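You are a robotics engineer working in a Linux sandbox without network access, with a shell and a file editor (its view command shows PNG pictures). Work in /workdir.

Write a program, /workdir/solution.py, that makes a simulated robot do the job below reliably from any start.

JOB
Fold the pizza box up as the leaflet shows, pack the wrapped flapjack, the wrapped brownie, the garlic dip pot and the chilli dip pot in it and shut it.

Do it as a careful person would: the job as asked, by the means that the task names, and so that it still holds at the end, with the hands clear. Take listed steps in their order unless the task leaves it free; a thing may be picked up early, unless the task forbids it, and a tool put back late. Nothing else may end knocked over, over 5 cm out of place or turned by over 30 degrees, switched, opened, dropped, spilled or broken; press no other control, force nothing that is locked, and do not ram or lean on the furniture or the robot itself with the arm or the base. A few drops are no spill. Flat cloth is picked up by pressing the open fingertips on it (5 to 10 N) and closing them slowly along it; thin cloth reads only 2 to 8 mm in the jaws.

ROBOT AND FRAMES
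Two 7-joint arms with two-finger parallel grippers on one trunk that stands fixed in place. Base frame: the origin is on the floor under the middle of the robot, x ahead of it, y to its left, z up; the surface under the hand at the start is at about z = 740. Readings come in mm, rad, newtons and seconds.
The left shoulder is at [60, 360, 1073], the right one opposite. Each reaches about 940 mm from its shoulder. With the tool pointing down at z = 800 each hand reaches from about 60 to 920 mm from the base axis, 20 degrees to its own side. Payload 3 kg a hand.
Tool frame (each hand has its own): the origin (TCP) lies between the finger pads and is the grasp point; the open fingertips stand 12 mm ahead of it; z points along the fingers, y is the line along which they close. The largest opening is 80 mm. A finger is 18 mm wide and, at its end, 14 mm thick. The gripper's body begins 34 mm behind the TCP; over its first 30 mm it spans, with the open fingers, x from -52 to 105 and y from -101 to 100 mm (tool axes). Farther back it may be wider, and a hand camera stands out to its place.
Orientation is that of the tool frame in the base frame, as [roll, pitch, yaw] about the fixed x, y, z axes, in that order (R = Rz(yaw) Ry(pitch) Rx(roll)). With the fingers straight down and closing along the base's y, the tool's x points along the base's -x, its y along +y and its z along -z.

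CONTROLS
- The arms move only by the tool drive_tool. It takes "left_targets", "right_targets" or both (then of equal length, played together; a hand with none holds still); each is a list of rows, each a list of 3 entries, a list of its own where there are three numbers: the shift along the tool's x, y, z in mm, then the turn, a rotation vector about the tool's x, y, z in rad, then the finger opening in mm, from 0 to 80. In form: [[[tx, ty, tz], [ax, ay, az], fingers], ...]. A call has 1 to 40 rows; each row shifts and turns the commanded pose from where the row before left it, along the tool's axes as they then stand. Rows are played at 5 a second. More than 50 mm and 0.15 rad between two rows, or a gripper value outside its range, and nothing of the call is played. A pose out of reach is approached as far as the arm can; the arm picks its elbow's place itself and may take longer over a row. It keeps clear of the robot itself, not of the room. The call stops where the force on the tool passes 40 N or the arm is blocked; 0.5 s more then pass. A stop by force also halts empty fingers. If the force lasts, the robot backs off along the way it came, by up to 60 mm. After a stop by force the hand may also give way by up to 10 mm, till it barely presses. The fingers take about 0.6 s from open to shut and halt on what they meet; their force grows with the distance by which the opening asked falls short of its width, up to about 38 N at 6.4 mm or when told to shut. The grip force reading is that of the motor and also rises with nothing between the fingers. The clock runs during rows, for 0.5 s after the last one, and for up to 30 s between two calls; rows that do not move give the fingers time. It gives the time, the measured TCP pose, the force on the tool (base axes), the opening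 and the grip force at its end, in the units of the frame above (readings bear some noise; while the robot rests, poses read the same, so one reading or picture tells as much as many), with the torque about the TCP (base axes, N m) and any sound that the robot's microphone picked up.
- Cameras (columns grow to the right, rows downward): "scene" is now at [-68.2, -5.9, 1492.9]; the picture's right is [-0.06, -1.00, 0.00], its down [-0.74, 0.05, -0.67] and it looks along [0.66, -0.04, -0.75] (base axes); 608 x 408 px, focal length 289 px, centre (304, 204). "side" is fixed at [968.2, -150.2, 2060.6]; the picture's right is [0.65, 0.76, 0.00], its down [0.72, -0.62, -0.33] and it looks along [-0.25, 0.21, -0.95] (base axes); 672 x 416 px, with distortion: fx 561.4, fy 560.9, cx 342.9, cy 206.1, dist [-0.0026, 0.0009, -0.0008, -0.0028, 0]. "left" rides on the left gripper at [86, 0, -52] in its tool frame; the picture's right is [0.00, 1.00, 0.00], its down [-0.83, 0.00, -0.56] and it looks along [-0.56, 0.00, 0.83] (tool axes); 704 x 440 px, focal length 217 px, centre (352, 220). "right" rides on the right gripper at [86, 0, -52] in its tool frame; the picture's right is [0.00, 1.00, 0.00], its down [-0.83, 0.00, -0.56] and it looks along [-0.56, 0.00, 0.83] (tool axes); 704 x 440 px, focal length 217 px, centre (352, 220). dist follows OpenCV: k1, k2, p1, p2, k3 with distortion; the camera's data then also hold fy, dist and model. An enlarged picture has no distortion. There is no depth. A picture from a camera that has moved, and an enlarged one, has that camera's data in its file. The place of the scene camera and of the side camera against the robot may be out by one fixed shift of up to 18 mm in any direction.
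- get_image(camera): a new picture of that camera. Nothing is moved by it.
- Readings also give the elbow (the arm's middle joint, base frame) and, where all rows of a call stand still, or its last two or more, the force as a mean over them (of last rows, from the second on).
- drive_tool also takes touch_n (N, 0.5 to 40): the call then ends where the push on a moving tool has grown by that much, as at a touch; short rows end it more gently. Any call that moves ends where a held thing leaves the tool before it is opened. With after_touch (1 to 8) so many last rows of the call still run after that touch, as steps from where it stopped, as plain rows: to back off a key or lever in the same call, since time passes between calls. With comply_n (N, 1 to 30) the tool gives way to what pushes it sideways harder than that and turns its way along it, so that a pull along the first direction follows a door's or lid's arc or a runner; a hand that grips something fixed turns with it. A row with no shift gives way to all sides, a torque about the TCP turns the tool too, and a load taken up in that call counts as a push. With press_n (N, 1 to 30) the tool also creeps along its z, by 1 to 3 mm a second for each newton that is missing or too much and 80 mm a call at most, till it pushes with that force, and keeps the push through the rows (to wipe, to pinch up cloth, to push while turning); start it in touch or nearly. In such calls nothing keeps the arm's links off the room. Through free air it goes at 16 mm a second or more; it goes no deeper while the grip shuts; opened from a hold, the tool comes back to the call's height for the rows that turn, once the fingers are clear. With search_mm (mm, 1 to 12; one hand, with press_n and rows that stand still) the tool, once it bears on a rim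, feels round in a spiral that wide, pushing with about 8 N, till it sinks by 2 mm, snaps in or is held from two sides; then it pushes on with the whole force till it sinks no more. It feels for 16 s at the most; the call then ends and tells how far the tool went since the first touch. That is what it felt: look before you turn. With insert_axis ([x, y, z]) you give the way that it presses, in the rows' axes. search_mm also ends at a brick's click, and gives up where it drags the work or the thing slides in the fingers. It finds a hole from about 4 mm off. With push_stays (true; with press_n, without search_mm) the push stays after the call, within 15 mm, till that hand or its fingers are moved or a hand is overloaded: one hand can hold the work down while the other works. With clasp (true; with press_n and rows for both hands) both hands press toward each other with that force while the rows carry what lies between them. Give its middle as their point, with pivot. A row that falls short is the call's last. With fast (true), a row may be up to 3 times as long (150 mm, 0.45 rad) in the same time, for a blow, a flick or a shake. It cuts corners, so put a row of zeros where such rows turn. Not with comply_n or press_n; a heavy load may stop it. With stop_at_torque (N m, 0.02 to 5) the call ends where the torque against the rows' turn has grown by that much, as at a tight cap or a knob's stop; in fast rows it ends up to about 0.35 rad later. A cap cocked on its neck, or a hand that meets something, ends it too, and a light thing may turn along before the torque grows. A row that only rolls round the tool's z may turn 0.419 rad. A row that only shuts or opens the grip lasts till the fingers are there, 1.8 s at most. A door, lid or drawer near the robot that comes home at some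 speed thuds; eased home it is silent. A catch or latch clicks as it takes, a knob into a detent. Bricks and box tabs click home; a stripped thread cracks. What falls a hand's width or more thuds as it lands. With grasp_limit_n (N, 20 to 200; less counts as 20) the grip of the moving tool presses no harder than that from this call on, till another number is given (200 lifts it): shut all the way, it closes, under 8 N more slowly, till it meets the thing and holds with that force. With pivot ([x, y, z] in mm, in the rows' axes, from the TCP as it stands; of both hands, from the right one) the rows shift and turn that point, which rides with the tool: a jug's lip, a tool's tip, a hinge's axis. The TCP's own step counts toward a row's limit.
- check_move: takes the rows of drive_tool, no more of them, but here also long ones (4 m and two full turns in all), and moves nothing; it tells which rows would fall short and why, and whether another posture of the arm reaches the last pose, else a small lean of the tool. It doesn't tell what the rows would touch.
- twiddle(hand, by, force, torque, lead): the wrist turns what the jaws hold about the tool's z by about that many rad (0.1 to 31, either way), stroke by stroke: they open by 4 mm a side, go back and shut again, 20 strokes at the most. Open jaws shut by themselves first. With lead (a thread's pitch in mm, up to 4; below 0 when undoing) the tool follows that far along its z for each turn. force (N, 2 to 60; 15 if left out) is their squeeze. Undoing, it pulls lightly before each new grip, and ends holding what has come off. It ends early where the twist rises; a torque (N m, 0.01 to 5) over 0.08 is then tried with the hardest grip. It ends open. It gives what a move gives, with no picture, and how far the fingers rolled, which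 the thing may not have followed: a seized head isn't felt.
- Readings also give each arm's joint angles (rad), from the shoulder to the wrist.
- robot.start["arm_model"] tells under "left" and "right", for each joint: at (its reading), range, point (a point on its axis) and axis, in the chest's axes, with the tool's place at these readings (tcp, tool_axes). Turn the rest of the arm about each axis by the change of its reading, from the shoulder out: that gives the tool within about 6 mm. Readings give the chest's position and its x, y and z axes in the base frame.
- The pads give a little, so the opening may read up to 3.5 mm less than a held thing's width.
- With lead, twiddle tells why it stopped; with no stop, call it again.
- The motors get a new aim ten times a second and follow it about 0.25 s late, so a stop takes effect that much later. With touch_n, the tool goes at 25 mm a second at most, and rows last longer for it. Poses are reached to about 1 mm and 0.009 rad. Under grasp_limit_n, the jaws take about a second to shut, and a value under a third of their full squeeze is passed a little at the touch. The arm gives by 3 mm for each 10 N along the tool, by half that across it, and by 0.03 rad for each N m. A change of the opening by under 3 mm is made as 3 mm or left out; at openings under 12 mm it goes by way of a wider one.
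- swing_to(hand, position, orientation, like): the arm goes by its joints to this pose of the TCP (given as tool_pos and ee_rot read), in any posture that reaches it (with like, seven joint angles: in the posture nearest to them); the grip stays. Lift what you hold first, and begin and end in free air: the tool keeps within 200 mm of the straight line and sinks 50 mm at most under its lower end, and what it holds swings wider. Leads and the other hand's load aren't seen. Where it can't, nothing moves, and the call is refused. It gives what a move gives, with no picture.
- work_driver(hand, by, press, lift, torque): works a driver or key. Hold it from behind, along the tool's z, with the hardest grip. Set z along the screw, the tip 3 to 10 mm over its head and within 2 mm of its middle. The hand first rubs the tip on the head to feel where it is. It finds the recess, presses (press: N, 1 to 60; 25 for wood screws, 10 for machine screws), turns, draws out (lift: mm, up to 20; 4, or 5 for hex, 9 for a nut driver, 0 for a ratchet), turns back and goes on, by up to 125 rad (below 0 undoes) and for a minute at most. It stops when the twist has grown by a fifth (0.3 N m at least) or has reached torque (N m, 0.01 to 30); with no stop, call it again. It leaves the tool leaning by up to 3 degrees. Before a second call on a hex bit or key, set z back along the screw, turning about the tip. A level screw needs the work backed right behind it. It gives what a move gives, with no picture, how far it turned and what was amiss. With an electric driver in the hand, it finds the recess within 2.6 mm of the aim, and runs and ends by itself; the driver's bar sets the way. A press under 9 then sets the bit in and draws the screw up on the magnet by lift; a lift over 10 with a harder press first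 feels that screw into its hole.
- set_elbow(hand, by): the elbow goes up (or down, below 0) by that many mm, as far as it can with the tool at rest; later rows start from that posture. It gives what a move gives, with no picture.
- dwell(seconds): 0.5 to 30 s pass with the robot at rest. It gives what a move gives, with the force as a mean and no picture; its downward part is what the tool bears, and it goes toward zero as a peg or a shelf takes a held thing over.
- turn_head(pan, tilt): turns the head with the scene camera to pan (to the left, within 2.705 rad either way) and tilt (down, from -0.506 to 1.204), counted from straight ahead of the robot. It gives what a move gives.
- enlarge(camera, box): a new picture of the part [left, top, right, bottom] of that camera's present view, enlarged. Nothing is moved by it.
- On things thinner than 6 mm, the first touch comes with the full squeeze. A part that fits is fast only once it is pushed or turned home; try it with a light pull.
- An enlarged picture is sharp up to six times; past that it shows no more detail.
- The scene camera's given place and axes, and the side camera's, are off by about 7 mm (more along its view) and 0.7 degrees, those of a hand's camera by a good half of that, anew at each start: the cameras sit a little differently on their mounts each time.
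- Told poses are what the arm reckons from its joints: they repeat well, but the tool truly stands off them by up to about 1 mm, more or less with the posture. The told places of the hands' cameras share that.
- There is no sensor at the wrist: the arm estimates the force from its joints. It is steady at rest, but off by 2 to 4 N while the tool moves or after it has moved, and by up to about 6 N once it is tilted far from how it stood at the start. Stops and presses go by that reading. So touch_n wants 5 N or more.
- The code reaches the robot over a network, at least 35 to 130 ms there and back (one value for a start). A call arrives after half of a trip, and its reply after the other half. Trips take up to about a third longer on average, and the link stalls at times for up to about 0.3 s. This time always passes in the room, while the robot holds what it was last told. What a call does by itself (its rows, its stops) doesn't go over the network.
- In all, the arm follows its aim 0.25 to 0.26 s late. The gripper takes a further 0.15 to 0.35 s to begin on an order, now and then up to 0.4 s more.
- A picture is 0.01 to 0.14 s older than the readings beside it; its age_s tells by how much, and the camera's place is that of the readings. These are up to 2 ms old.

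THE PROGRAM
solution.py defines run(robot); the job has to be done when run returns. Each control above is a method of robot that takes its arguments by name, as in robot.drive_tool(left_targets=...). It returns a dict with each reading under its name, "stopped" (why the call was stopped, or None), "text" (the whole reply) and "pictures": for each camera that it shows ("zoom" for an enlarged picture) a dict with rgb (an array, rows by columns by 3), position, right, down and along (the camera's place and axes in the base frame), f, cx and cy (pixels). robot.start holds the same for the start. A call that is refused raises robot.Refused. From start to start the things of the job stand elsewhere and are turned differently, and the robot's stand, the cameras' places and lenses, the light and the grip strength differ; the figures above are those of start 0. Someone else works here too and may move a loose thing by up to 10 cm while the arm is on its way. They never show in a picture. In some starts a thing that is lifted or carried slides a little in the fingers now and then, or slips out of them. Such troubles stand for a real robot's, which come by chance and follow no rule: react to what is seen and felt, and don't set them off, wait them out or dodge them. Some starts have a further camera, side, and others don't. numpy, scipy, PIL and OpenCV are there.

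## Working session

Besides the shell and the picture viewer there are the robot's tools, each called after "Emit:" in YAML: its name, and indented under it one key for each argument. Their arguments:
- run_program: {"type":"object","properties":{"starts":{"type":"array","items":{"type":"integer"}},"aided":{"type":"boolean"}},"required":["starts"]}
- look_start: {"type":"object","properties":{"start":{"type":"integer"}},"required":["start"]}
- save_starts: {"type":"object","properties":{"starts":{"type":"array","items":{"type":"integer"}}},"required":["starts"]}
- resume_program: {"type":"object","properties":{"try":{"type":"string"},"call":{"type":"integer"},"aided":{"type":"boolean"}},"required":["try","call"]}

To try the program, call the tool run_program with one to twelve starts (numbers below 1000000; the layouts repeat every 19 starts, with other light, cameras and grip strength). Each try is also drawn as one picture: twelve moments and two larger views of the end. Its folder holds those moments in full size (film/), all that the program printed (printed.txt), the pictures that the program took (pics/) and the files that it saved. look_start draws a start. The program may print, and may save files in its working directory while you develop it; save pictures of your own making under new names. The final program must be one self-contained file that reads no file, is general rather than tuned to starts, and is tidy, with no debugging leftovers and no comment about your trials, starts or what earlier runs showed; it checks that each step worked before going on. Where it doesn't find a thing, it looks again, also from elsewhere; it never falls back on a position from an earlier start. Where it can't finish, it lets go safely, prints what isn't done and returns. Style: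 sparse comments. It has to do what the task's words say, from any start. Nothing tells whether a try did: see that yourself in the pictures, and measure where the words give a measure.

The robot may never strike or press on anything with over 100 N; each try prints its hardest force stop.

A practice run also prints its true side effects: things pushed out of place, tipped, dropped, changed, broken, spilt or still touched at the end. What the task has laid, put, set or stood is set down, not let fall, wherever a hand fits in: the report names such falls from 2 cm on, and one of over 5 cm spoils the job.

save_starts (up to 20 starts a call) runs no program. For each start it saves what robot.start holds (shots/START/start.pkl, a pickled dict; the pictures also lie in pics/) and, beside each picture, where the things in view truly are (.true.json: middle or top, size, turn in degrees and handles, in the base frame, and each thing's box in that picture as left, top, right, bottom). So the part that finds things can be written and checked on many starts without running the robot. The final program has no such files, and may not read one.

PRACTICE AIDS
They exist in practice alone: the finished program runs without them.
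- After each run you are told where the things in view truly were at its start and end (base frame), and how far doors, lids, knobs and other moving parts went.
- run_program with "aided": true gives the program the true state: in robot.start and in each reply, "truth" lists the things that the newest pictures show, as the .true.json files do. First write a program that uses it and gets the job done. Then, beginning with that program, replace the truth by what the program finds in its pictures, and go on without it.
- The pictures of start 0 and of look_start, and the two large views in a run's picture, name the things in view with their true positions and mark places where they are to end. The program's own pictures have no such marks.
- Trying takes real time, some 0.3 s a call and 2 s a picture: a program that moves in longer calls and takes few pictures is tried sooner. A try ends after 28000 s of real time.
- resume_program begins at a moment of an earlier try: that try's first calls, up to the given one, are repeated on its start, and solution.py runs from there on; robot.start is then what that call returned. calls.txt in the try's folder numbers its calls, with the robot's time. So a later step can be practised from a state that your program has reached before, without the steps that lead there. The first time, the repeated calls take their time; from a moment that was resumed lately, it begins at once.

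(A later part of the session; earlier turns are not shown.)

Emit:
run_program:
  starts: [162,165,169,166,176,177,178,179]
  aided: true

```text
start 162: the program ran to its end; ended at 528 s after 326 calls; force stops 0; side effects: none; picture: runs/106_start162/film.png
truly, at the start (base frame, mm): pizza box middle [668.0, 189.0, 741.0], turned -5.0 degrees; wrapped flapjack middle [629.0, -196.0, 761.0], turned 132.0 degrees; pizza box inside top [668.0, 191.0, 743.0], turned -5.0 degrees; wrapped brownie middle [572.0, -248.0, 763.0], turned 132.0 degrees; garlic dip pot middle [717.0, -173.0, 765.0], turned 132.0 degrees; chilli dip pot middle [661.0, -111.0, 765.0], turned 132.0 degrees; pizza box left side middle [557.0, 199.0, 741.0], turned to 0.0 degrees (shut 90.0, open 0.0); pizza box front wall middle [658.0, 73.0, 741.0], turned to -0.0 degrees (shut 90.0, open 0.0); pizza box left front ear middle [548.0, 82.0, 741.0], turned to 0.0 degrees (shut 90.0, open 0.0); pizza box wall top middle [657.0, 51.0, 741.0], turned to 0.0 degrees (shut 90.0, open 0.0); pizza box back wall middle [678.0, 305.0, 741.0], turned to 0.0 degrees (shut 90.0, open 0.0); pizza box left back ear middle [568.0, 314.0, 741.0], turned to 0.0 degrees (shut 90.0, open 0.0); pizza box right side middle [779.0, 180.0, 741.0], turned to 0.0 degrees (shut 90.0, open 0.0); pizza box inner wall middle [655.0, 28.0, 741.0], turned to 0.0 degrees (shut 90.0, open 0.0); pizza box right front ear middle [769.0, 63.0, 741.0], turned to 0.0 degrees (shut 90.0, open 0.0); pizza box right back ear middle [788.0, 295.0, 741.0], turned to 0.0 degrees (shut 90.0, open 0.0)
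truly, at the end (base frame, mm): pizza box middle [566.0, 175.0, 742.0], turned -6.0 degrees; wrapped flapjack middle [629.0, -196.0, 761.0], turned 132.0 degrees; pizza box inside top [566.0, 177.0, 743.0], turned -6.0 degrees; wrapped brownie middle [572.0, -248.0, 763.0], turned 132.0 degrees; garlic dip pot middle [717.0, -173.0, 765.0], turned 132.0 degrees; chilli dip pot middle [661.0, -111.0, 765.0], turned 132.0 degrees; pizza box wall top middle [556.0, 82.0, 781.0], turned to 79.7 degrees (shut 90.0, open 0.0); pizza box front wall middle [556.0, 79.0, 761.0], turned to 89.3 degrees (shut 90.0, open 0.0); pizza box inner wall middle [557.0, 86.0, 763.0], turned to 99.0 degrees (shut 90.0, open 0.0); pizza box right front ear middle [623.0, 75.0, 761.0], turned to 89.5 degrees (shut 90.0, open 0.0); pizza box left back ear middle [506.0, 274.0, 761.0], turned to 90.4 degrees (shut 90.0, open 0.0); pizza box left front ear middle [489.0, 89.0, 761.0], turned to 89.5 degrees (shut 90.0, open 0.0); pizza box right back ear middle [644.0, 262.0, 761.0], turned to 87.1 degrees (shut 90.0, open 0.0); pizza box back wall middle [577.0, 291.0, 742.0], turned to -0.0 degrees (shut 90.0, open 0.0); pizza box lid middle [588.0, 401.0, 741.0], turned to 0.0 degrees (shut 90.0, open 0.0); pizza box left side middle [475.0, 184.0, 761.0], turned to 90.0 degrees (shut 90.0, open 0.0)
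truly, parts that move: pizza box left side turns from 90 (shut) to 0 (open) degrees: 0 at the start, 0 to 155.7 on the way, 90 at the end; pizza box front wall turns from 90 (shut) to 0 (open) degrees: -0 at the start, -0 to 91.7 on the way, 89.3 at the end; pizza box left front ear turns from 90 (shut) to 0 (open) degrees: 0 at the start, -62.9 to 158 on the way, 89.5 at the end; pizza box wall top turns from 90 (shut) to 0 (open) degrees: 0 at the start, 0 to 97.3 on the way, 79.7 at the end; pizza box back wall turns from 90 (shut) to 0 (open) degrees: 0 at the start, -2.3 to 9 on the way, -0 at the end; pizza box left back ear turns from 90 (shut) to 0 (open) degrees: 0 at the start, -62.8 to 157.5 on the way, 90.4 at the end; pizza box right side turns from 90 (shut) to 0 (open) degrees: 0 at the start, 0 to 153.6 on the way, 89.5 at the end; pizza box inner wall turns from 90 (shut) to 0 (open) degrees: 0 at the start, 0 to 109.7 on the way, 99 at the end
front wall eased: stopped in row 5 (left hand): the held thing left the tool; the commanded pose is now the me
front wall rolled over: injected
front wall rolled over: injected

start 165: the program ran to its end; ended at 450 s after 285 calls; force stops 0; side effects: none; picture: runs/106_start165/film.png
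truly, at the start (base frame, mm): pizza box middle [570.0, 191.0, 741.0], turned 60.0 degrees; wrapped flapjack middle [517.0, -102.0, 761.0], turned -93.0 degrees; pizza box inside top [569.0, 191.0, 743.0], turned 60.0 degrees; wrapped brownie middle [594.0, -107.0, 763.0], turned -93.0 degrees; garlic dip pot middle [439.0, -56.0, 765.0], turned -93.0 degrees; chilli dip pot middle [434.0, -140.0, 765.0], turned -93.0 degrees; pizza box back wall middle [470.0, 249.0, 741.0], turned to 0.0 degrees (shut 90.0, open 0.0); pizza box left back ear middle [415.0, 153.0, 741.0], turned to 0.0 degrees (shut 90.0, open 0.0); burner cap middle [595.0, -360.0, 748.0], turned -90.0 degrees; small flame crown middle [515.0, -360.0, 757.0], turned -90.0 degrees; pizza box right back ear middle [527.0, 345.0, 741.0], turned to 0.0 degrees (shut 90.0, open 0.0); pizza box lid middle [374.0, 305.0, 741.0], turned to 0.0 degrees (shut 90.0, open 0.0); pizza box left side middle [514.0, 95.0, 741.0], turned to 0.0 degrees (shut 90.0, open 0.0); pizza box right side middle [626.0, 287.0, 741.0], turned to 0.0 degrees (shut 90.0, open 0.0); pizza box left lid wing middle [320.0, 219.0, 741.0], turned to 0.0 degrees (shut 90.0, open 0.0); green board middle [516.0, -102.0, 745.0], turned -93.0 degrees
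truly, at the end (base frame, mm): pizza box middle [556.0, 226.0, 742.0], turned -5.0 degrees; wrapped flapjack middle [517.0, -102.0, 761.0], turned -93.0 degrees; pizza box inside top [556.0, 227.0, 743.0], turned -5.0 degrees; wrapped brownie middle [594.0, -107.0, 763.0], turned -93.0 degrees; garlic dip pot middle [439.0, -56.0, 765.0], turned -93.0 degrees; chilli dip pot middle [434.0, -140.0, 765.0], turned -93.0 degrees; pizza box wall top middle [547.0, 132.0, 781.0], turned to 79.3 degrees (shut 90.0, open 0.0); pizza box inner wall middle [547.0, 136.0, 763.0], turned to 99.5 degrees (shut 90.0, open 0.0); pizza box front wall middle [547.0, 129.0, 761.0], turned to 89.3 degrees (shut 90.0, open 0.0); pizza box right front ear middle [614.0, 126.0, 761.0], turned to 89.5 degrees (shut 90.0, open 0.0); pizza box left back ear middle [496.0, 325.0, 761.0], turned to 90.3 degrees (shut 90.0, open 0.0); pizza box left front ear middle [480.0, 139.0, 761.0], turned to 89.5 degrees (shut 90.0, open 0.0); pizza box right back ear middle [634.0, 312.0, 761.0], turned to 90.0 degrees (shut 90.0, open 0.0); pizza box back wall middle [567.0, 341.0, 742.0], turned to -0.0 degrees (shut 90.0, open 0.0); pizza box lid middle [578.0, 452.0, 741.0], turned to 0.0 degrees (shut 90.0, open 0.0); pizza box left side middle [465.0, 234.0, 761.0], turned to 90.0 degrees (shut 90.0, open 0.0)
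truly, parts that move: pizza box back wall turns from 90 (shut) to 0 (open) degrees: 0 at the start, -2.3 to 9 on the way, -0 at the end; pizza box left back ear turns from 90 (shut) to 0 (open) degrees: 0 at the start, -70.5 to 158.2 on the way, 90.3 at the end; pizza box right back ear turns from 90 (shut) to 0 (open) degrees: 0 at the start, -72 to 156.5 on the way, 90 at the end; pizza box lid turns from 90 (shut) to 0 (open) degrees: 0 at the start, 0 to 0.1 on the way, 0 at the end; pizza box left side turns from 90 (shut) to 0 (open) degrees: 0 at the start, 0 to 158 on the way, 90 at the end; pizza box right side turns from 90 (shut) to 0 (open) degrees: 0 at the start, 0 to 158.4 on the way, 89.9 at the end; pizza box left lid wing turns from 90 (shut) to 0 (open) degrees: 0 at the start, 0 to 1.4 on the way, 1.3 at the end; pizza box right lid wing turns from 90 (shut) to 0 (open) degrees: 0 at the start, 0 to 1.4 on the way, 1.3 at the end
front wall rolled over: injected
front wall rolled over: injected

start 169: the program ran to its end; ended at 465 s after 287 calls; force stops 0; side effects: none; picture: runs/106_start169/film.png
truly, at the start (base frame, mm): pizza box middle [631.0, 217.0, 741.0], turned 125.0 degrees; wrapped flapjack middle [607.0, -171.0, 761.0], turned -108.0 degrees; pizza box inside top [630.0, 216.0, 743.0], turned 125.0 degrees; wrapped brownie middle [680.0, -195.0, 763.0], turned -108.0 degrees; garlic dip pot middle [544.0, -105.0, 765.0], turned -108.0 degrees; chilli dip pot middle [517.0, -185.0, 765.0], turned -108.0 degrees; pizza box back wall middle [536.0, 150.0, 741.0], turned to 0.0 degrees (shut 90.0, open 0.0); pizza box right side middle [567.0, 308.0, 741.0], turned to 0.0 degrees (shut 90.0, open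 0.0); pizza box right back ear middle [473.0, 241.0, 741.0], turned to 0.0 degrees (shut 90.0, open 0.0); pizza box left side middle [695.0, 126.0, 741.0], turned to 0.0 degrees (shut 90.0, open 0.0); pizza box left back ear middle [601.0, 60.0, 741.0], turned to 0.0 degrees (shut 90.0, open 0.0); pizza box front wall middle [726.0, 284.0, 741.0], turned to -0.0 degrees (shut 90.0, open 0.0); pizza box wall top middle [745.0, 297.0, 741.0], turned to 0.0 degrees (shut 90.0, open 0.0); pizza box right front ear middle [664.0, 375.0, 741.0], turned to 0.0 degrees (shut 90.0, open 0.0); pizza box lid middle [446.0, 86.0, 741.0], turned to 0.0 degrees (shut 90.0, open 0.0); pizza box inner wall middle [764.0, 310.0, 741.0], turned to 0.0 degrees (shut 90.0, open 0.0)
truly, at the end (base frame, mm): pizza box middle [563.0, 202.0, 742.0], turned -5.0 degrees; wrapped flapjack middle [607.0, -171.0, 761.0], turned -108.0 degrees; pizza box inside top [563.0, 204.0, 743.0], turned -5.0 degrees; wrapped brownie middle [680.0, -195.0, 763.0], turned -108.0 degrees; garlic dip pot middle [544.0, -105.0, 765.0], turned -108.0 degrees; chilli dip pot middle [517.0, -185.0, 765.0], turned -108.0 degrees; pizza box wall top middle [554.0, 109.0, 781.0], turned to 79.3 degrees (shut 90.0, open 0.0); pizza box inner wall middle [555.0, 113.0, 763.0], turned to 99.4 degrees (shut 90.0, open 0.0); pizza box front wall middle [554.0, 106.0, 761.0], turned to 89.3 degrees (shut 90.0, open 0.0); pizza box right front ear middle [621.0, 103.0, 761.0], turned to 89.5 degrees (shut 90.0, open 0.0); pizza box left back ear middle [503.0, 301.0, 761.0], turned to 90.0 degrees (shut 90.0, open 0.0); pizza box left front ear middle [487.0, 115.0, 761.0], turned to 89.5 degrees (shut 90.0, open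 0.0); pizza box right back ear middle [640.0, 289.0, 761.0], turned to 88.8 degrees (shut 90.0, open 0.0); pizza box back wall middle [574.0, 318.0, 742.0], turned to -0.0 degrees (shut 90.0, open 0.0); pizza box lid middle [584.0, 428.0, 741.0], turned to 0.0 degrees (shut 90.0, open 0.0); pizza box left side middle [472.0, 210.0, 761.0], turned to 89.9 degrees (shut 90.0, open 0.0)
truly, parts that move: pizza box back wall turns from 90 (shut) to 0 (open) degrees: 0 at the start, -2.5 to 9.3 on the way, -0 at the end; pizza box right side turns from 90 (shut) to 0 (open) degrees: 0 at the start, 0 to 158.3 on the way, 90 at the end; pizza box right back ear turns from 90 (shut) to 0 (open) degrees: 0 at the start, -71.4 to 154.7 on the way, 88.8 at the end; pizza box left side turns from 90 (shut) to 0 (open) degrees: 0 at the start, 0 to 158.2 on the way, 89.9 at the end; pizza box left back ear turns from 90 (shut) to 0 (open) degrees: 0 at the start, -71.1 to 156.4 on the way, 90 at the end; pizza box front wall turns from 90 (shut) to 0 (open) degrees: -0 at the start, -0 to 91.6 on the way, 89.3 at the end; pizza box wall top turns from 90 (shut) to 0 (open) degrees: 0 at the start, 0 to 97.7 on the way, 79.3 at the end; pizza box right front ear turns from 90 (shut) to 0 (open) degrees: 0 at the start, -68.3 to 157.3 on the way, 89.5 at the end
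front wall rolled over: injected
front wall rolled over: injected

start 166: the program ran to its end; ended at 444 s after 278 calls; force stops 0; side effects: none; picture: runs/106_start166/film.png
truly, at the start (base frame, mm): pizza box middle [621.0, 213.0, 741.0], turned 128.0 degrees; wrapped flapjack middle [616.0, -192.0, 761.0], turned 4.0 degrees; pizza box inside top [619.0, 212.0, 743.0], turned 128.0 degrees; wrapped brownie middle [611.0, -115.0, 763.0], turned 4.0 degrees; garlic dip pot middle [580.0, -276.0, 765.0], turned 4.0 degrees; chilli dip pot middle [664.0, -270.0, 765.0], turned 4.0 degrees; pizza box back wall middle [530.0, 141.0, 741.0], turned to 0.0 degrees (shut 90.0, open 0.0); pizza box right back ear middle [461.0, 228.0, 741.0], turned to 0.0 degrees (shut 90.0, open 0.0); pizza box left back ear middle [599.0, 54.0, 741.0], turned to 0.0 degrees (shut 90.0, open 0.0); pizza box lid middle [443.0, 72.0, 741.0], turned to 0.0 degrees (shut 90.0, open 0.0); pizza box right side middle [552.0, 300.0, 741.0], turned to 0.0 degrees (shut 90.0, open 0.0); pizza box left side middle [690.0, 126.0, 741.0], turned to 0.0 degrees (shut 90.0, open 0.0); pizza box right lid wing middle [377.0, 150.0, 741.0], turned to 0.0 degrees (shut 90.0, open 0.0); pizza box left lid wing middle [504.0, -10.0, 741.0], turned to 0.0 degrees (shut 90.0, open 0.0); small flame crown middle [565.0, -410.0, 757.0], turned -90.0 degrees; burner cap middle [645.0, -410.0, 748.0], turned -90.0 degrees
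truly, at the end (base frame, mm): pizza box middle [578.0, 183.0, 742.0], turned -6.0 degrees; wrapped flapjack middle [616.0, -192.0, 761.0], turned 4.0 degrees; pizza box inside top [578.0, 184.0, 743.0], turned -6.0 degrees; wrapped brownie middle [611.0, -115.0, 763.0], turned 4.0 degrees; garlic dip pot middle [580.0, -276.0, 765.0], turned 4.0 degrees; chilli dip pot middle [664.0, -270.0, 765.0], turned 4.0 degrees; pizza box wall top middle [568.0, 90.0, 781.0], turned to 80.4 degrees (shut 90.0, open 0.0); pizza box front wall middle [568.0, 86.0, 761.0], turned to 89.3 degrees (shut 90.0, open 0.0); pizza box inner wall middle [568.0, 93.0, 763.0], turned to 98.4 degrees (shut 90.0, open 0.0); pizza box left back ear middle [520.0, 283.0, 761.0], turned to 90.0 degrees (shut 90.0, open 0.0); pizza box right front ear middle [635.0, 82.0, 761.0], turned to 89.5 degrees (shut 90.0, open 0.0); pizza box left front ear middle [501.0, 97.0, 761.0], turned to 89.5 degrees (shut 90.0, open 0.0); pizza box right back ear middle [657.0, 268.0, 761.0], turned to 88.2 degrees (shut 90.0, open 0.0); pizza box back wall middle [591.0, 298.0, 742.0], turned to -0.0 degrees (shut 90.0, open 0.0); pizza box lid middle [603.0, 408.0, 741.0], turned to 0.0 degrees (shut 90.0, open 0.0); pizza box left side middle [487.0, 192.0, 761.0], turned to 90.4 degrees (shut 90.0, open 0.0)
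truly, parts that move: pizza box back wall turns from 90 (shut) to 0 (open) degrees: 0 at the start, -2.2 to 9 on the way, -0 at the end; pizza box right back ear turns from 90 (shut) to 0 (open) degrees: 0 at the start, -70 to 154 on the way, 88.2 at the end; pizza box left back ear turns from 90 (shut) to 0 (open) degrees: 0 at the start, -64.4 to 157.2 on the way, 90 at the end; pizza box lid turns from 90 (shut) to 0 (open) degrees: 0 at the start, 0 to 0.1 on the way, 0 at the end; pizza box right side turns from 90 (shut) to 0 (open) degrees: 0 at the start, 0 to 157.8 on the way, 90.1 at the end; pizza box left side turns from 90 (shut) to 0 (open) degrees: 0 at the start, 0 to 156.2 on the way, 90.4 at the end; pizza box right lid wing turns from 90 (shut) to 0 (open) degrees: 0 at the start, 0 to 1.4 on the way, 1.3 at the end; pizza box left lid wing turns from 90 (shut) to 0 (open) degrees: 0 at the start, 0 to 1.4 on the way, 1.3 at the end
front wall rolled over: injected
front wall rolled over: injected

start 176: the program ran to its end; ended at 457 s after 278 calls; force stops 0; side effects: none; picture: runs/106_start176/film.png
truly, at the start (base frame, mm): pizza box middle [626.0, 213.0, 741.0], turned 34.0 degrees; wrapped flapjack middle [630.0, -80.0, 761.0], turned -95.0 degrees; pizza box inside top [625.0, 215.0, 743.0], turned 34.0 degrees; wrapped brownie middle [706.0, -86.0, 763.0], turned -95.0 degrees; garlic dip pot middle [552.0, -31.0, 765.0], turned -95.0 degrees; chilli dip pot middle [546.0, -115.0, 765.0], turned -95.0 degrees; small flame crown middle [565.0, -360.0, 757.0], turned -90.0 degrees; burner cap middle [645.0, -360.0, 748.0], turned -90.0 degrees; green board middle [629.0, -79.0, 745.0], turned -95.0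 degrees; burner head middle [600.0, -470.0, 765.0], turned -90.0 degrees; drip dish middle [425.0, -435.0, 749.0], turned -90.0 degrees; pizza box back wall middle [561.0, 310.0, 741.0], turned to 0.0 degrees (shut 90.0, open 0.0); pizza box right back ear middle [654.0, 371.0, 741.0], turned to 0.0 degrees (shut 90.0, open 0.0); pizza box lid middle [499.0, 402.0, 741.0], turned to 0.0 degrees (shut 90.0, open 0.0); pizza box right lid wing middle [583.0, 461.0, 741.0], turned to 0.0 degrees (shut 90.0, open 0.0); pizza box right side middle [718.0, 275.0, 741.0], turned to 0.0 degrees (shut 90.0, open 0.0)
truly, at the end (base frame, mm): pizza box middle [535.0, 225.0, 742.0], turned -12.0 degrees; wrapped flapjack middle [630.0, -80.0, 761.0], turned -95.0 degrees; pizza box inside top [536.0, 226.0, 743.0], turned -12.0 degrees; wrapped brownie middle [706.0, -86.0, 763.0], turned -95.0 degrees; garlic dip pot middle [552.0, -31.0, 765.0], turned -95.0 degrees; chilli dip pot middle [546.0, -115.0, 765.0], turned -95.0 degrees; pizza box wall top middle [517.0, 133.0, 781.0], turned to 79.4 degrees (shut 90.0, open 0.0); pizza box inner wall middle [517.0, 137.0, 763.0], turned to 99.4 degrees (shut 90.0, open 0.0); pizza box front wall middle [516.0, 130.0, 761.0], turned to 89.3 degrees (shut 90.0, open 0.0); pizza box right front ear middle [583.0, 120.0, 761.0], turned to 89.5 degrees (shut 90.0, open 0.0); pizza box left back ear middle [486.0, 330.0, 761.0], turned to 89.3 degrees (shut 90.0, open 0.0); pizza box left front ear middle [450.0, 147.0, 762.0], turned to 89.5 degrees (shut 90.0, open 0.0); pizza box back wall middle [558.0, 339.0, 742.0], turned to -0.0 degrees (shut 90.0, open 0.0); pizza box right back ear middle [622.0, 302.0, 761.0], turned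 to 90.1 degrees (shut 90.0, open 0.0); pizza box lid middle [581.0, 447.0, 741.0], turned to 0.0 degrees (shut 90.0, open 0.0); pizza box left side middle [445.0, 243.0, 761.0], turned to 88.4 degrees (shut 90.0, open 0.0)
truly, parts that move: pizza box back wall turns from 90 (shut) to 0 (open) degrees: 0 at the start, -2.4 to 9 on the way, -0 at the end; pizza box right back ear turns from 90 (shut) to 0 (open) degrees: 0 at the start, -68.5 to 156.8 on the way, 90.1 at the end; pizza box lid turns from 90 (shut) to 0 (open) degrees: 0 at the start, 0 to 0.1 on the way, 0 at the end; pizza box right lid wing turns from 90 (shut) to 0 (open) degrees: 0 at the start, 0 to 1.4 on the way, 1.3 at the end; pizza box right side turns from 90 (shut) to 0 (open) degrees: 0 at the start, 0 to 157.4 on the way, 89.9 at the end; pizza box left back ear turns from 90 (shut) to 0 (open) degrees: 0 at the start, -41.8 to 156.2 on the way, 89.3 at the end; pizza box left lid wing turns from 90 (shut) to 0 (open) degrees: 0 at the start, 0 to 1.4 on the way, 1.3 at the end; pizza box left front ear turns from 90 (shut) to 0 (open) degrees: 0 at the start, -41.8 to 155.1 on the way, 89.5 at the end
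front wall rolled over: injected
front wall rolled over: injected

start 177: the program ran to its end; ended at 511 s after 310 calls; force stops 0; side effects: none; picture: runs/106_start177/film.png
truly, at the start (base frame, mm): pizza box middle [646.0, 158.0, 741.0], turned 83.0 degrees; wrapped flapjack middle [652.0, -120.0, 761.0], turned 83.0 degrees; pizza box inside top [645.0, 158.0, 743.0], turned 83.0 degrees; wrapped brownie middle [576.0, -111.0, 763.0], turned 83.0 degrees; garlic dip pot middle [727.0, -172.0, 765.0], turned 83.0 degrees; chilli dip pot middle [738.0, -89.0, 765.0], turned 83.0 degrees; green board middle [653.0, -121.0, 745.0], turned 83.0 degrees; pizza box right side middle [660.0, 268.0, 741.0], turned to 0.0 degrees (shut 90.0, open 0.0); pizza box back wall middle [531.0, 172.0, 741.0], turned to 0.0 degrees (shut 90.0, open 0.0); small flame crown middle [565.0, -410.0, 757.0], turned -90.0 degrees; pizza box front wall middle [762.0, 143.0, 741.0], turned to -0.0 degrees (shut 90.0, open 0.0); pizza box left back ear middle [518.0, 62.0, 741.0], turned to 0.0 degrees (shut 90.0, open 0.0); pizza box right back ear middle [545.0, 282.0, 741.0], turned to 0.0 degrees (shut 90.0, open 0.0); pizza box right front ear middle [776.0, 253.0, 741.0], turned to 0.0 degrees (shut 90.0, open 0.0); pizza box left side middle [633.0, 47.0, 741.0], turned to 0.0 degrees (shut 90.0, open 0.0); pizza box wall top middle [785.0, 141.0, 741.0], turned to 0.0 degrees (shut 90.0, open 0.0)
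truly, at the end (base frame, mm): pizza box middle [535.0, 201.0, 742.0], turned -10.0 degrees; wrapped flapjack middle [652.0, -120.0, 761.0], turned 83.0 degrees; pizza box inside top [535.0, 202.0, 743.0], turned -10.0 degrees; wrapped brownie middle [576.0, -111.0, 763.0], turned 83.0 degrees; garlic dip pot middle [727.0, -172.0, 765.0], turned 83.0 degrees; chilli dip pot middle [738.0, -89.0, 765.0], turned 83.0 degrees; pizza box wall top middle [518.0, 109.0, 781.0], turned to 79.8 degrees (shut 90.0, open 0.0); pizza box front wall middle [518.0, 105.0, 761.0], turned to 89.3 degrees (shut 90.0, open 0.0); pizza box inner wall middle [519.0, 112.0, 763.0], turned to 99.0 degrees (shut 90.0, open 0.0); pizza box left back ear middle [483.0, 305.0, 760.0], turned to 89.5 degrees (shut 90.0, open 0.0); pizza box right front ear middle [585.0, 97.0, 761.0], turned to 89.5 degrees (shut 90.0, open 0.0); pizza box left front ear middle [452.0, 121.0, 760.0], turned to 89.5 degrees (shut 90.0, open 0.0); pizza box right back ear middle [619.0, 281.0, 761.0], turned to 89.4 degrees (shut 90.0, open 0.0); pizza box back wall middle [555.0, 315.0, 742.0], turned to -0.0 degrees (shut 90.0, open 0.0); pizza box lid middle [575.0, 425.0, 741.0], turned to 0.0 degrees (shut 90.0, open 0.0); pizza box left side middle [445.0, 217.0, 761.0], turned to 91.3 degrees (shut 90.0, open 0.0)
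truly, parts that move: pizza box right side turns from 90 (shut) to 0 (open) degrees: 0 at the start, 0 to 158.4 on the way, 90.2 at the end; pizza box back wall turns from 90 (shut) to 0 (open) degrees: 0 at the start, -2.3 to 9.1 on the way, -0 at the end; pizza box front wall turns from 90 (shut) to 0 (open) degrees: -0 at the start, -0 to 91.2 on the way, 89.3 at the end; pizza box left back ear turns from 90 (shut) to 0 (open) degrees: 0 at the start, -70.3 to 155.6 on the way, 89.5 at the end; pizza box right back ear turns from 90 (shut) to 0 (open) degrees: 0 at the start, -71.8 to 155.2 on the way, 89.4 at the end; pizza box right front ear turns from 90 (shut) to 0 (open) degrees: 0 at the start, -67.7 to 156.6 on the way, 89.5 at the end; pizza box left side turns from 90 (shut) to 0 (open) degrees: 0 at the start, 0 to 157.9 on the way, 91.3 at the end; pizza box wall top turns from 90 (shut) to 0 (open) degrees: 0 at the start, 0 to 98.7 on the way, 79.8 at the end
front wall rolled over: injected
moving the box: the box is not where it was
front wall rolled over: injected

start 178: the program ran to its end; ended at 454 s after 282 calls; force stops 0; side effects: none; picture: runs/106_start178/film.png
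truly, at the start (base frame, mm): pizza box middle [605.0, 203.0, 741.0], turned 90.0 degrees; wrapped flapjack middle [553.0, -177.0, 761.0], turned -30.0 degrees; pizza box inside top [603.0, 203.0, 743.0], turned 90.0 degrees; wrapped brownie middle [591.0, -110.0, 763.0], turned -30.0 degrees; garlic dip pot middle [476.0, -226.0, 765.0], turned -30.0 degrees; chilli dip pot middle [549.0, -268.0, 765.0], turned -30.0 degrees; green board middle [552.0, -178.0, 745.0], turned -30.0 degrees; pizza box right side middle [604.0, 314.0, 741.0], turned to 0.0 degrees (shut 90.0, open 0.0); pizza box right back ear middle [489.0, 313.0, 741.0], turned to 0.0 degrees (shut 90.0, open 0.0); pizza box back wall middle [488.0, 202.0, 741.0], turned to 0.0 degrees (shut 90.0, open 0.0); burner cap middle [595.0, -410.0, 748.0], turned -90.0 degrees; pizza box right front ear middle [722.0, 314.0, 741.0], turned to 0.0 degrees (shut 90.0, open 0.0); pizza box front wall middle [721.0, 203.0, 741.0], turned to -0.0 degrees (shut 90.0, open 0.0); small flame crown middle [515.0, -410.0, 757.0], turned -90.0 degrees; pizza box wall top middle [744.0, 203.0, 741.0], turned to 0.0 degrees (shut 90.0, open 0.0); red tea towel middle [889.0, -202.0, 769.0], its own corners [[859.0, -214.0, 745.0], [868.0, -331.0, 748.0], [845.0, -168.0, 785.0], [840.0, -38.0, 763.0]], 19% lying open
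truly, at the end (base frame, mm): pizza box middle [544.0, 177.0, 742.0], turned -13.0 degrees; wrapped flapjack middle [553.0, -177.0, 761.0], turned -30.0 degrees; pizza box inside top [545.0, 178.0, 743.0], turned -13.0 degrees; wrapped brownie middle [591.0, -110.0, 763.0], turned -30.0 degrees; garlic dip pot middle [476.0, -226.0, 765.0], turned -30.0 degrees; chilli dip pot middle [549.0, -268.0, 765.0], turned -30.0 degrees; pizza box wall top middle [524.0, 86.0, 781.0], turned to 79.3 degrees (shut 90.0, open 0.0); pizza box inner wall middle [524.0, 89.0, 763.0], turned to 99.5 degrees (shut 90.0, open 0.0); pizza box front wall middle [523.0, 82.0, 761.0], turned to 89.4 degrees (shut 90.0, open 0.0); pizza box right front ear middle [589.0, 71.0, 761.0], turned to 89.5 degrees (shut 90.0, open 0.0); pizza box left back ear middle [498.0, 283.0, 760.0], turned to 89.3 degrees (shut 90.0, open 0.0); pizza box left front ear middle [459.0, 100.0, 760.0], turned to 89.5 degrees (shut 90.0, open 0.0); pizza box back wall middle [570.0, 290.0, 742.0], turned to -0.0 degrees (shut 90.0, open 0.0); pizza box right back ear middle [632.0, 252.0, 761.0], turned to 90.8 degrees (shut 90.0, open 0.0); pizza box lid middle [594.0, 398.0, 741.0], turned to 0.0 degrees (shut 90.0, open 0.0); pizza box left side middle [456.0, 197.0, 761.0], turned to 91.6 degrees (shut 90.0, open 0.0)
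truly, parts that move: pizza box right side turns from 90 (shut) to 0 (open) degrees: 0 at the start, 0 to 158.5 on the way, 90.6 at the end; pizza box right back ear turns from 90 (shut) to 0 (open) degrees: 0 at the start, -72.2 to 156.2 on the way, 90.8 at the end; pizza box back wall turns from 90 (shut) to 0 (open) degrees: 0 at the start, -2.3 to 9.1 on the way, -0 at the end; pizza box right front ear turns from 90 (shut) to 0 (open) degrees: 0 at the start, -67.4 to 154.3 on the way, 89.5 at the end; pizza box front wall turns from 90 (shut) to 0 (open) degrees: -0 at the start, -0 to 91.1 on the way, 89.4 at the end; pizza box wall top turns from 90 (shut) to 0 (open) degrees: 0 at the start, 0 to 98.8 on the way, 79.3 at the end; pizza box left back ear turns from 90 (shut) to 0 (open) degrees: 0 at the start, -69.1 to 155 on the way, 89.3 at the end; pizza box right lid wing turns from 90 (shut) to 0 (open) degrees: 0 at the start, 0 to 1.4 on the way, 1.3 at the end
front wall rolled over: injected
front wall rolled over: injected

start 179: the program ran to its end; ended at 435 s after 274 calls; force stops 0; side effects: none; picture: runs/106_start179/film.png
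truly, at the start (base frame, mm): pizza box middle [590.0, 200.0, 741.0], turned 71.0 degrees; wrapped flapjack middle [526.0, -119.0, 761.0], turned 99.0 degrees; pizza box inside top [588.0, 201.0, 743.0], turned 71.0 degrees; wrapped brownie middle [450.0, -131.0, 763.0], turned 99.0 degrees; garlic dip pot middle [613.0, -147.0, 765.0], turned 99.0 degrees; chilli dip pot middle [599.0, -64.0, 765.0], turned 99.0 degrees; pizza box right side middle [627.0, 305.0, 741.0], turned to 0.0 degrees (shut 90.0, open 0.0); pizza box back wall middle [480.0, 239.0, 741.0], turned to 0.0 degrees (shut 90.0, open 0.0); pizza box right back ear middle [517.0, 343.0, 741.0], turned to 0.0 degrees (shut 90.0, open 0.0); pizza box left side middle [553.0, 95.0, 741.0], turned to 0.0 degrees (shut 90.0, open 0.0); burner cap middle [595.0, -360.0, 748.0], turned -90.0 degrees; pizza box front wall middle [700.0, 162.0, 741.0], turned to -0.0 degrees (shut 90.0, open 0.0); small flame crown middle [515.0, -360.0, 757.0], turned -90.0 degrees; green board middle [527.0, -119.0, 745.0], turned 99.0 degrees; pizza box left back ear middle [444.0, 134.0, 741.0], turned to 0.0 degrees (shut 90.0, open 0.0); pizza box right front ear middle [737.0, 266.0, 741.0], turned to 0.0 degrees (shut 90.0, open 0.0)
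truly, at the end (base frame, mm): pizza box middle [547.0, 235.0, 742.0], turned -11.0 degrees; wrapped flapjack middle [526.0, -119.0, 761.0], turned 99.0 degrees; pizza box inside top [548.0, 236.0, 743.0], turned -11.0 degrees; wrapped brownie middle [450.0, -131.0, 763.0], turned 99.0 degrees; garlic dip pot middle [613.0, -147.0, 765.0], turned 99.0 degrees; chilli dip pot middle [599.0, -64.0, 765.0], turned 99.0 degrees; pizza box wall top middle [530.0, 143.0, 781.0], turned to 80.1 degrees (shut 90.0, open 0.0); pizza box front wall middle [529.0, 139.0, 761.0], turned to 89.3 degrees (shut 90.0, open 0.0); pizza box inner wall middle [531.0, 146.0, 763.0], turned to 98.7 degrees (shut 90.0, open 0.0); pizza box right front ear middle [596.0, 130.0, 761.0], turned to 89.5 degrees (shut 90.0, open 0.0); pizza box left back ear middle [497.0, 339.0, 761.0], turned to 89.7 degrees (shut 90.0, open 0.0); pizza box left front ear middle [464.0, 155.0, 761.0], turned to 89.5 degrees (shut 90.0, open 0.0); pizza box back wall middle [569.0, 349.0, 742.0], turned to -0.0 degrees (shut 90.0, open 0.0); pizza box right back ear middle [633.0, 313.0, 761.0], turned to 89.5 degrees (shut 90.0, open 0.0); pizza box lid middle [589.0, 458.0, 741.0], turned to 0.0 degrees (shut 90.0, open 0.0); pizza box left side middle [457.0, 252.0, 761.0], turned to 90.2 degrees (shut 90.0, open 0.0)
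truly, parts that move: pizza box right side turns from 90 (shut) to 0 (open) degrees: 0 at the start, 0 to 158.3 on the way, 90.1 at the end; pizza box back wall turns from 90 (shut) to 0 (open) degrees: 0 at the start, -2.3 to 9 on the way, -0 at the end; pizza box right back ear turns from 90 (shut) to 0 (open) degrees: 0 at the start, -71.7 to 158 on the way, 89.5 at the end; pizza box left side turns from 90 (shut) to 0 (open) degrees: 0 at the start, 0 to 157.7 on the way, 90.2 at the end; pizza box front wall turns from 90 (shut) to 0 (open) degrees: -0 at the start, -0 to 91.6 on the way, 89.3 at the end; pizza box left back ear turns from 90 (shut) to 0 (open) degrees: 0 at the start, -69.7 to 155.9 on the way, 89.7 at the end; pizza box right front ear turns from 90 (shut) to 0 (open) degrees: 0 at the start, -68.7 to 156.9 on the way, 89.5 at the end; pizza box lid turns from 90 (shut) to 0 (open) degrees: 0 at the start, 0 to 0.1 on the way, 0 at the end
front wall rolled over: injected
front wall rolled over: injected
```

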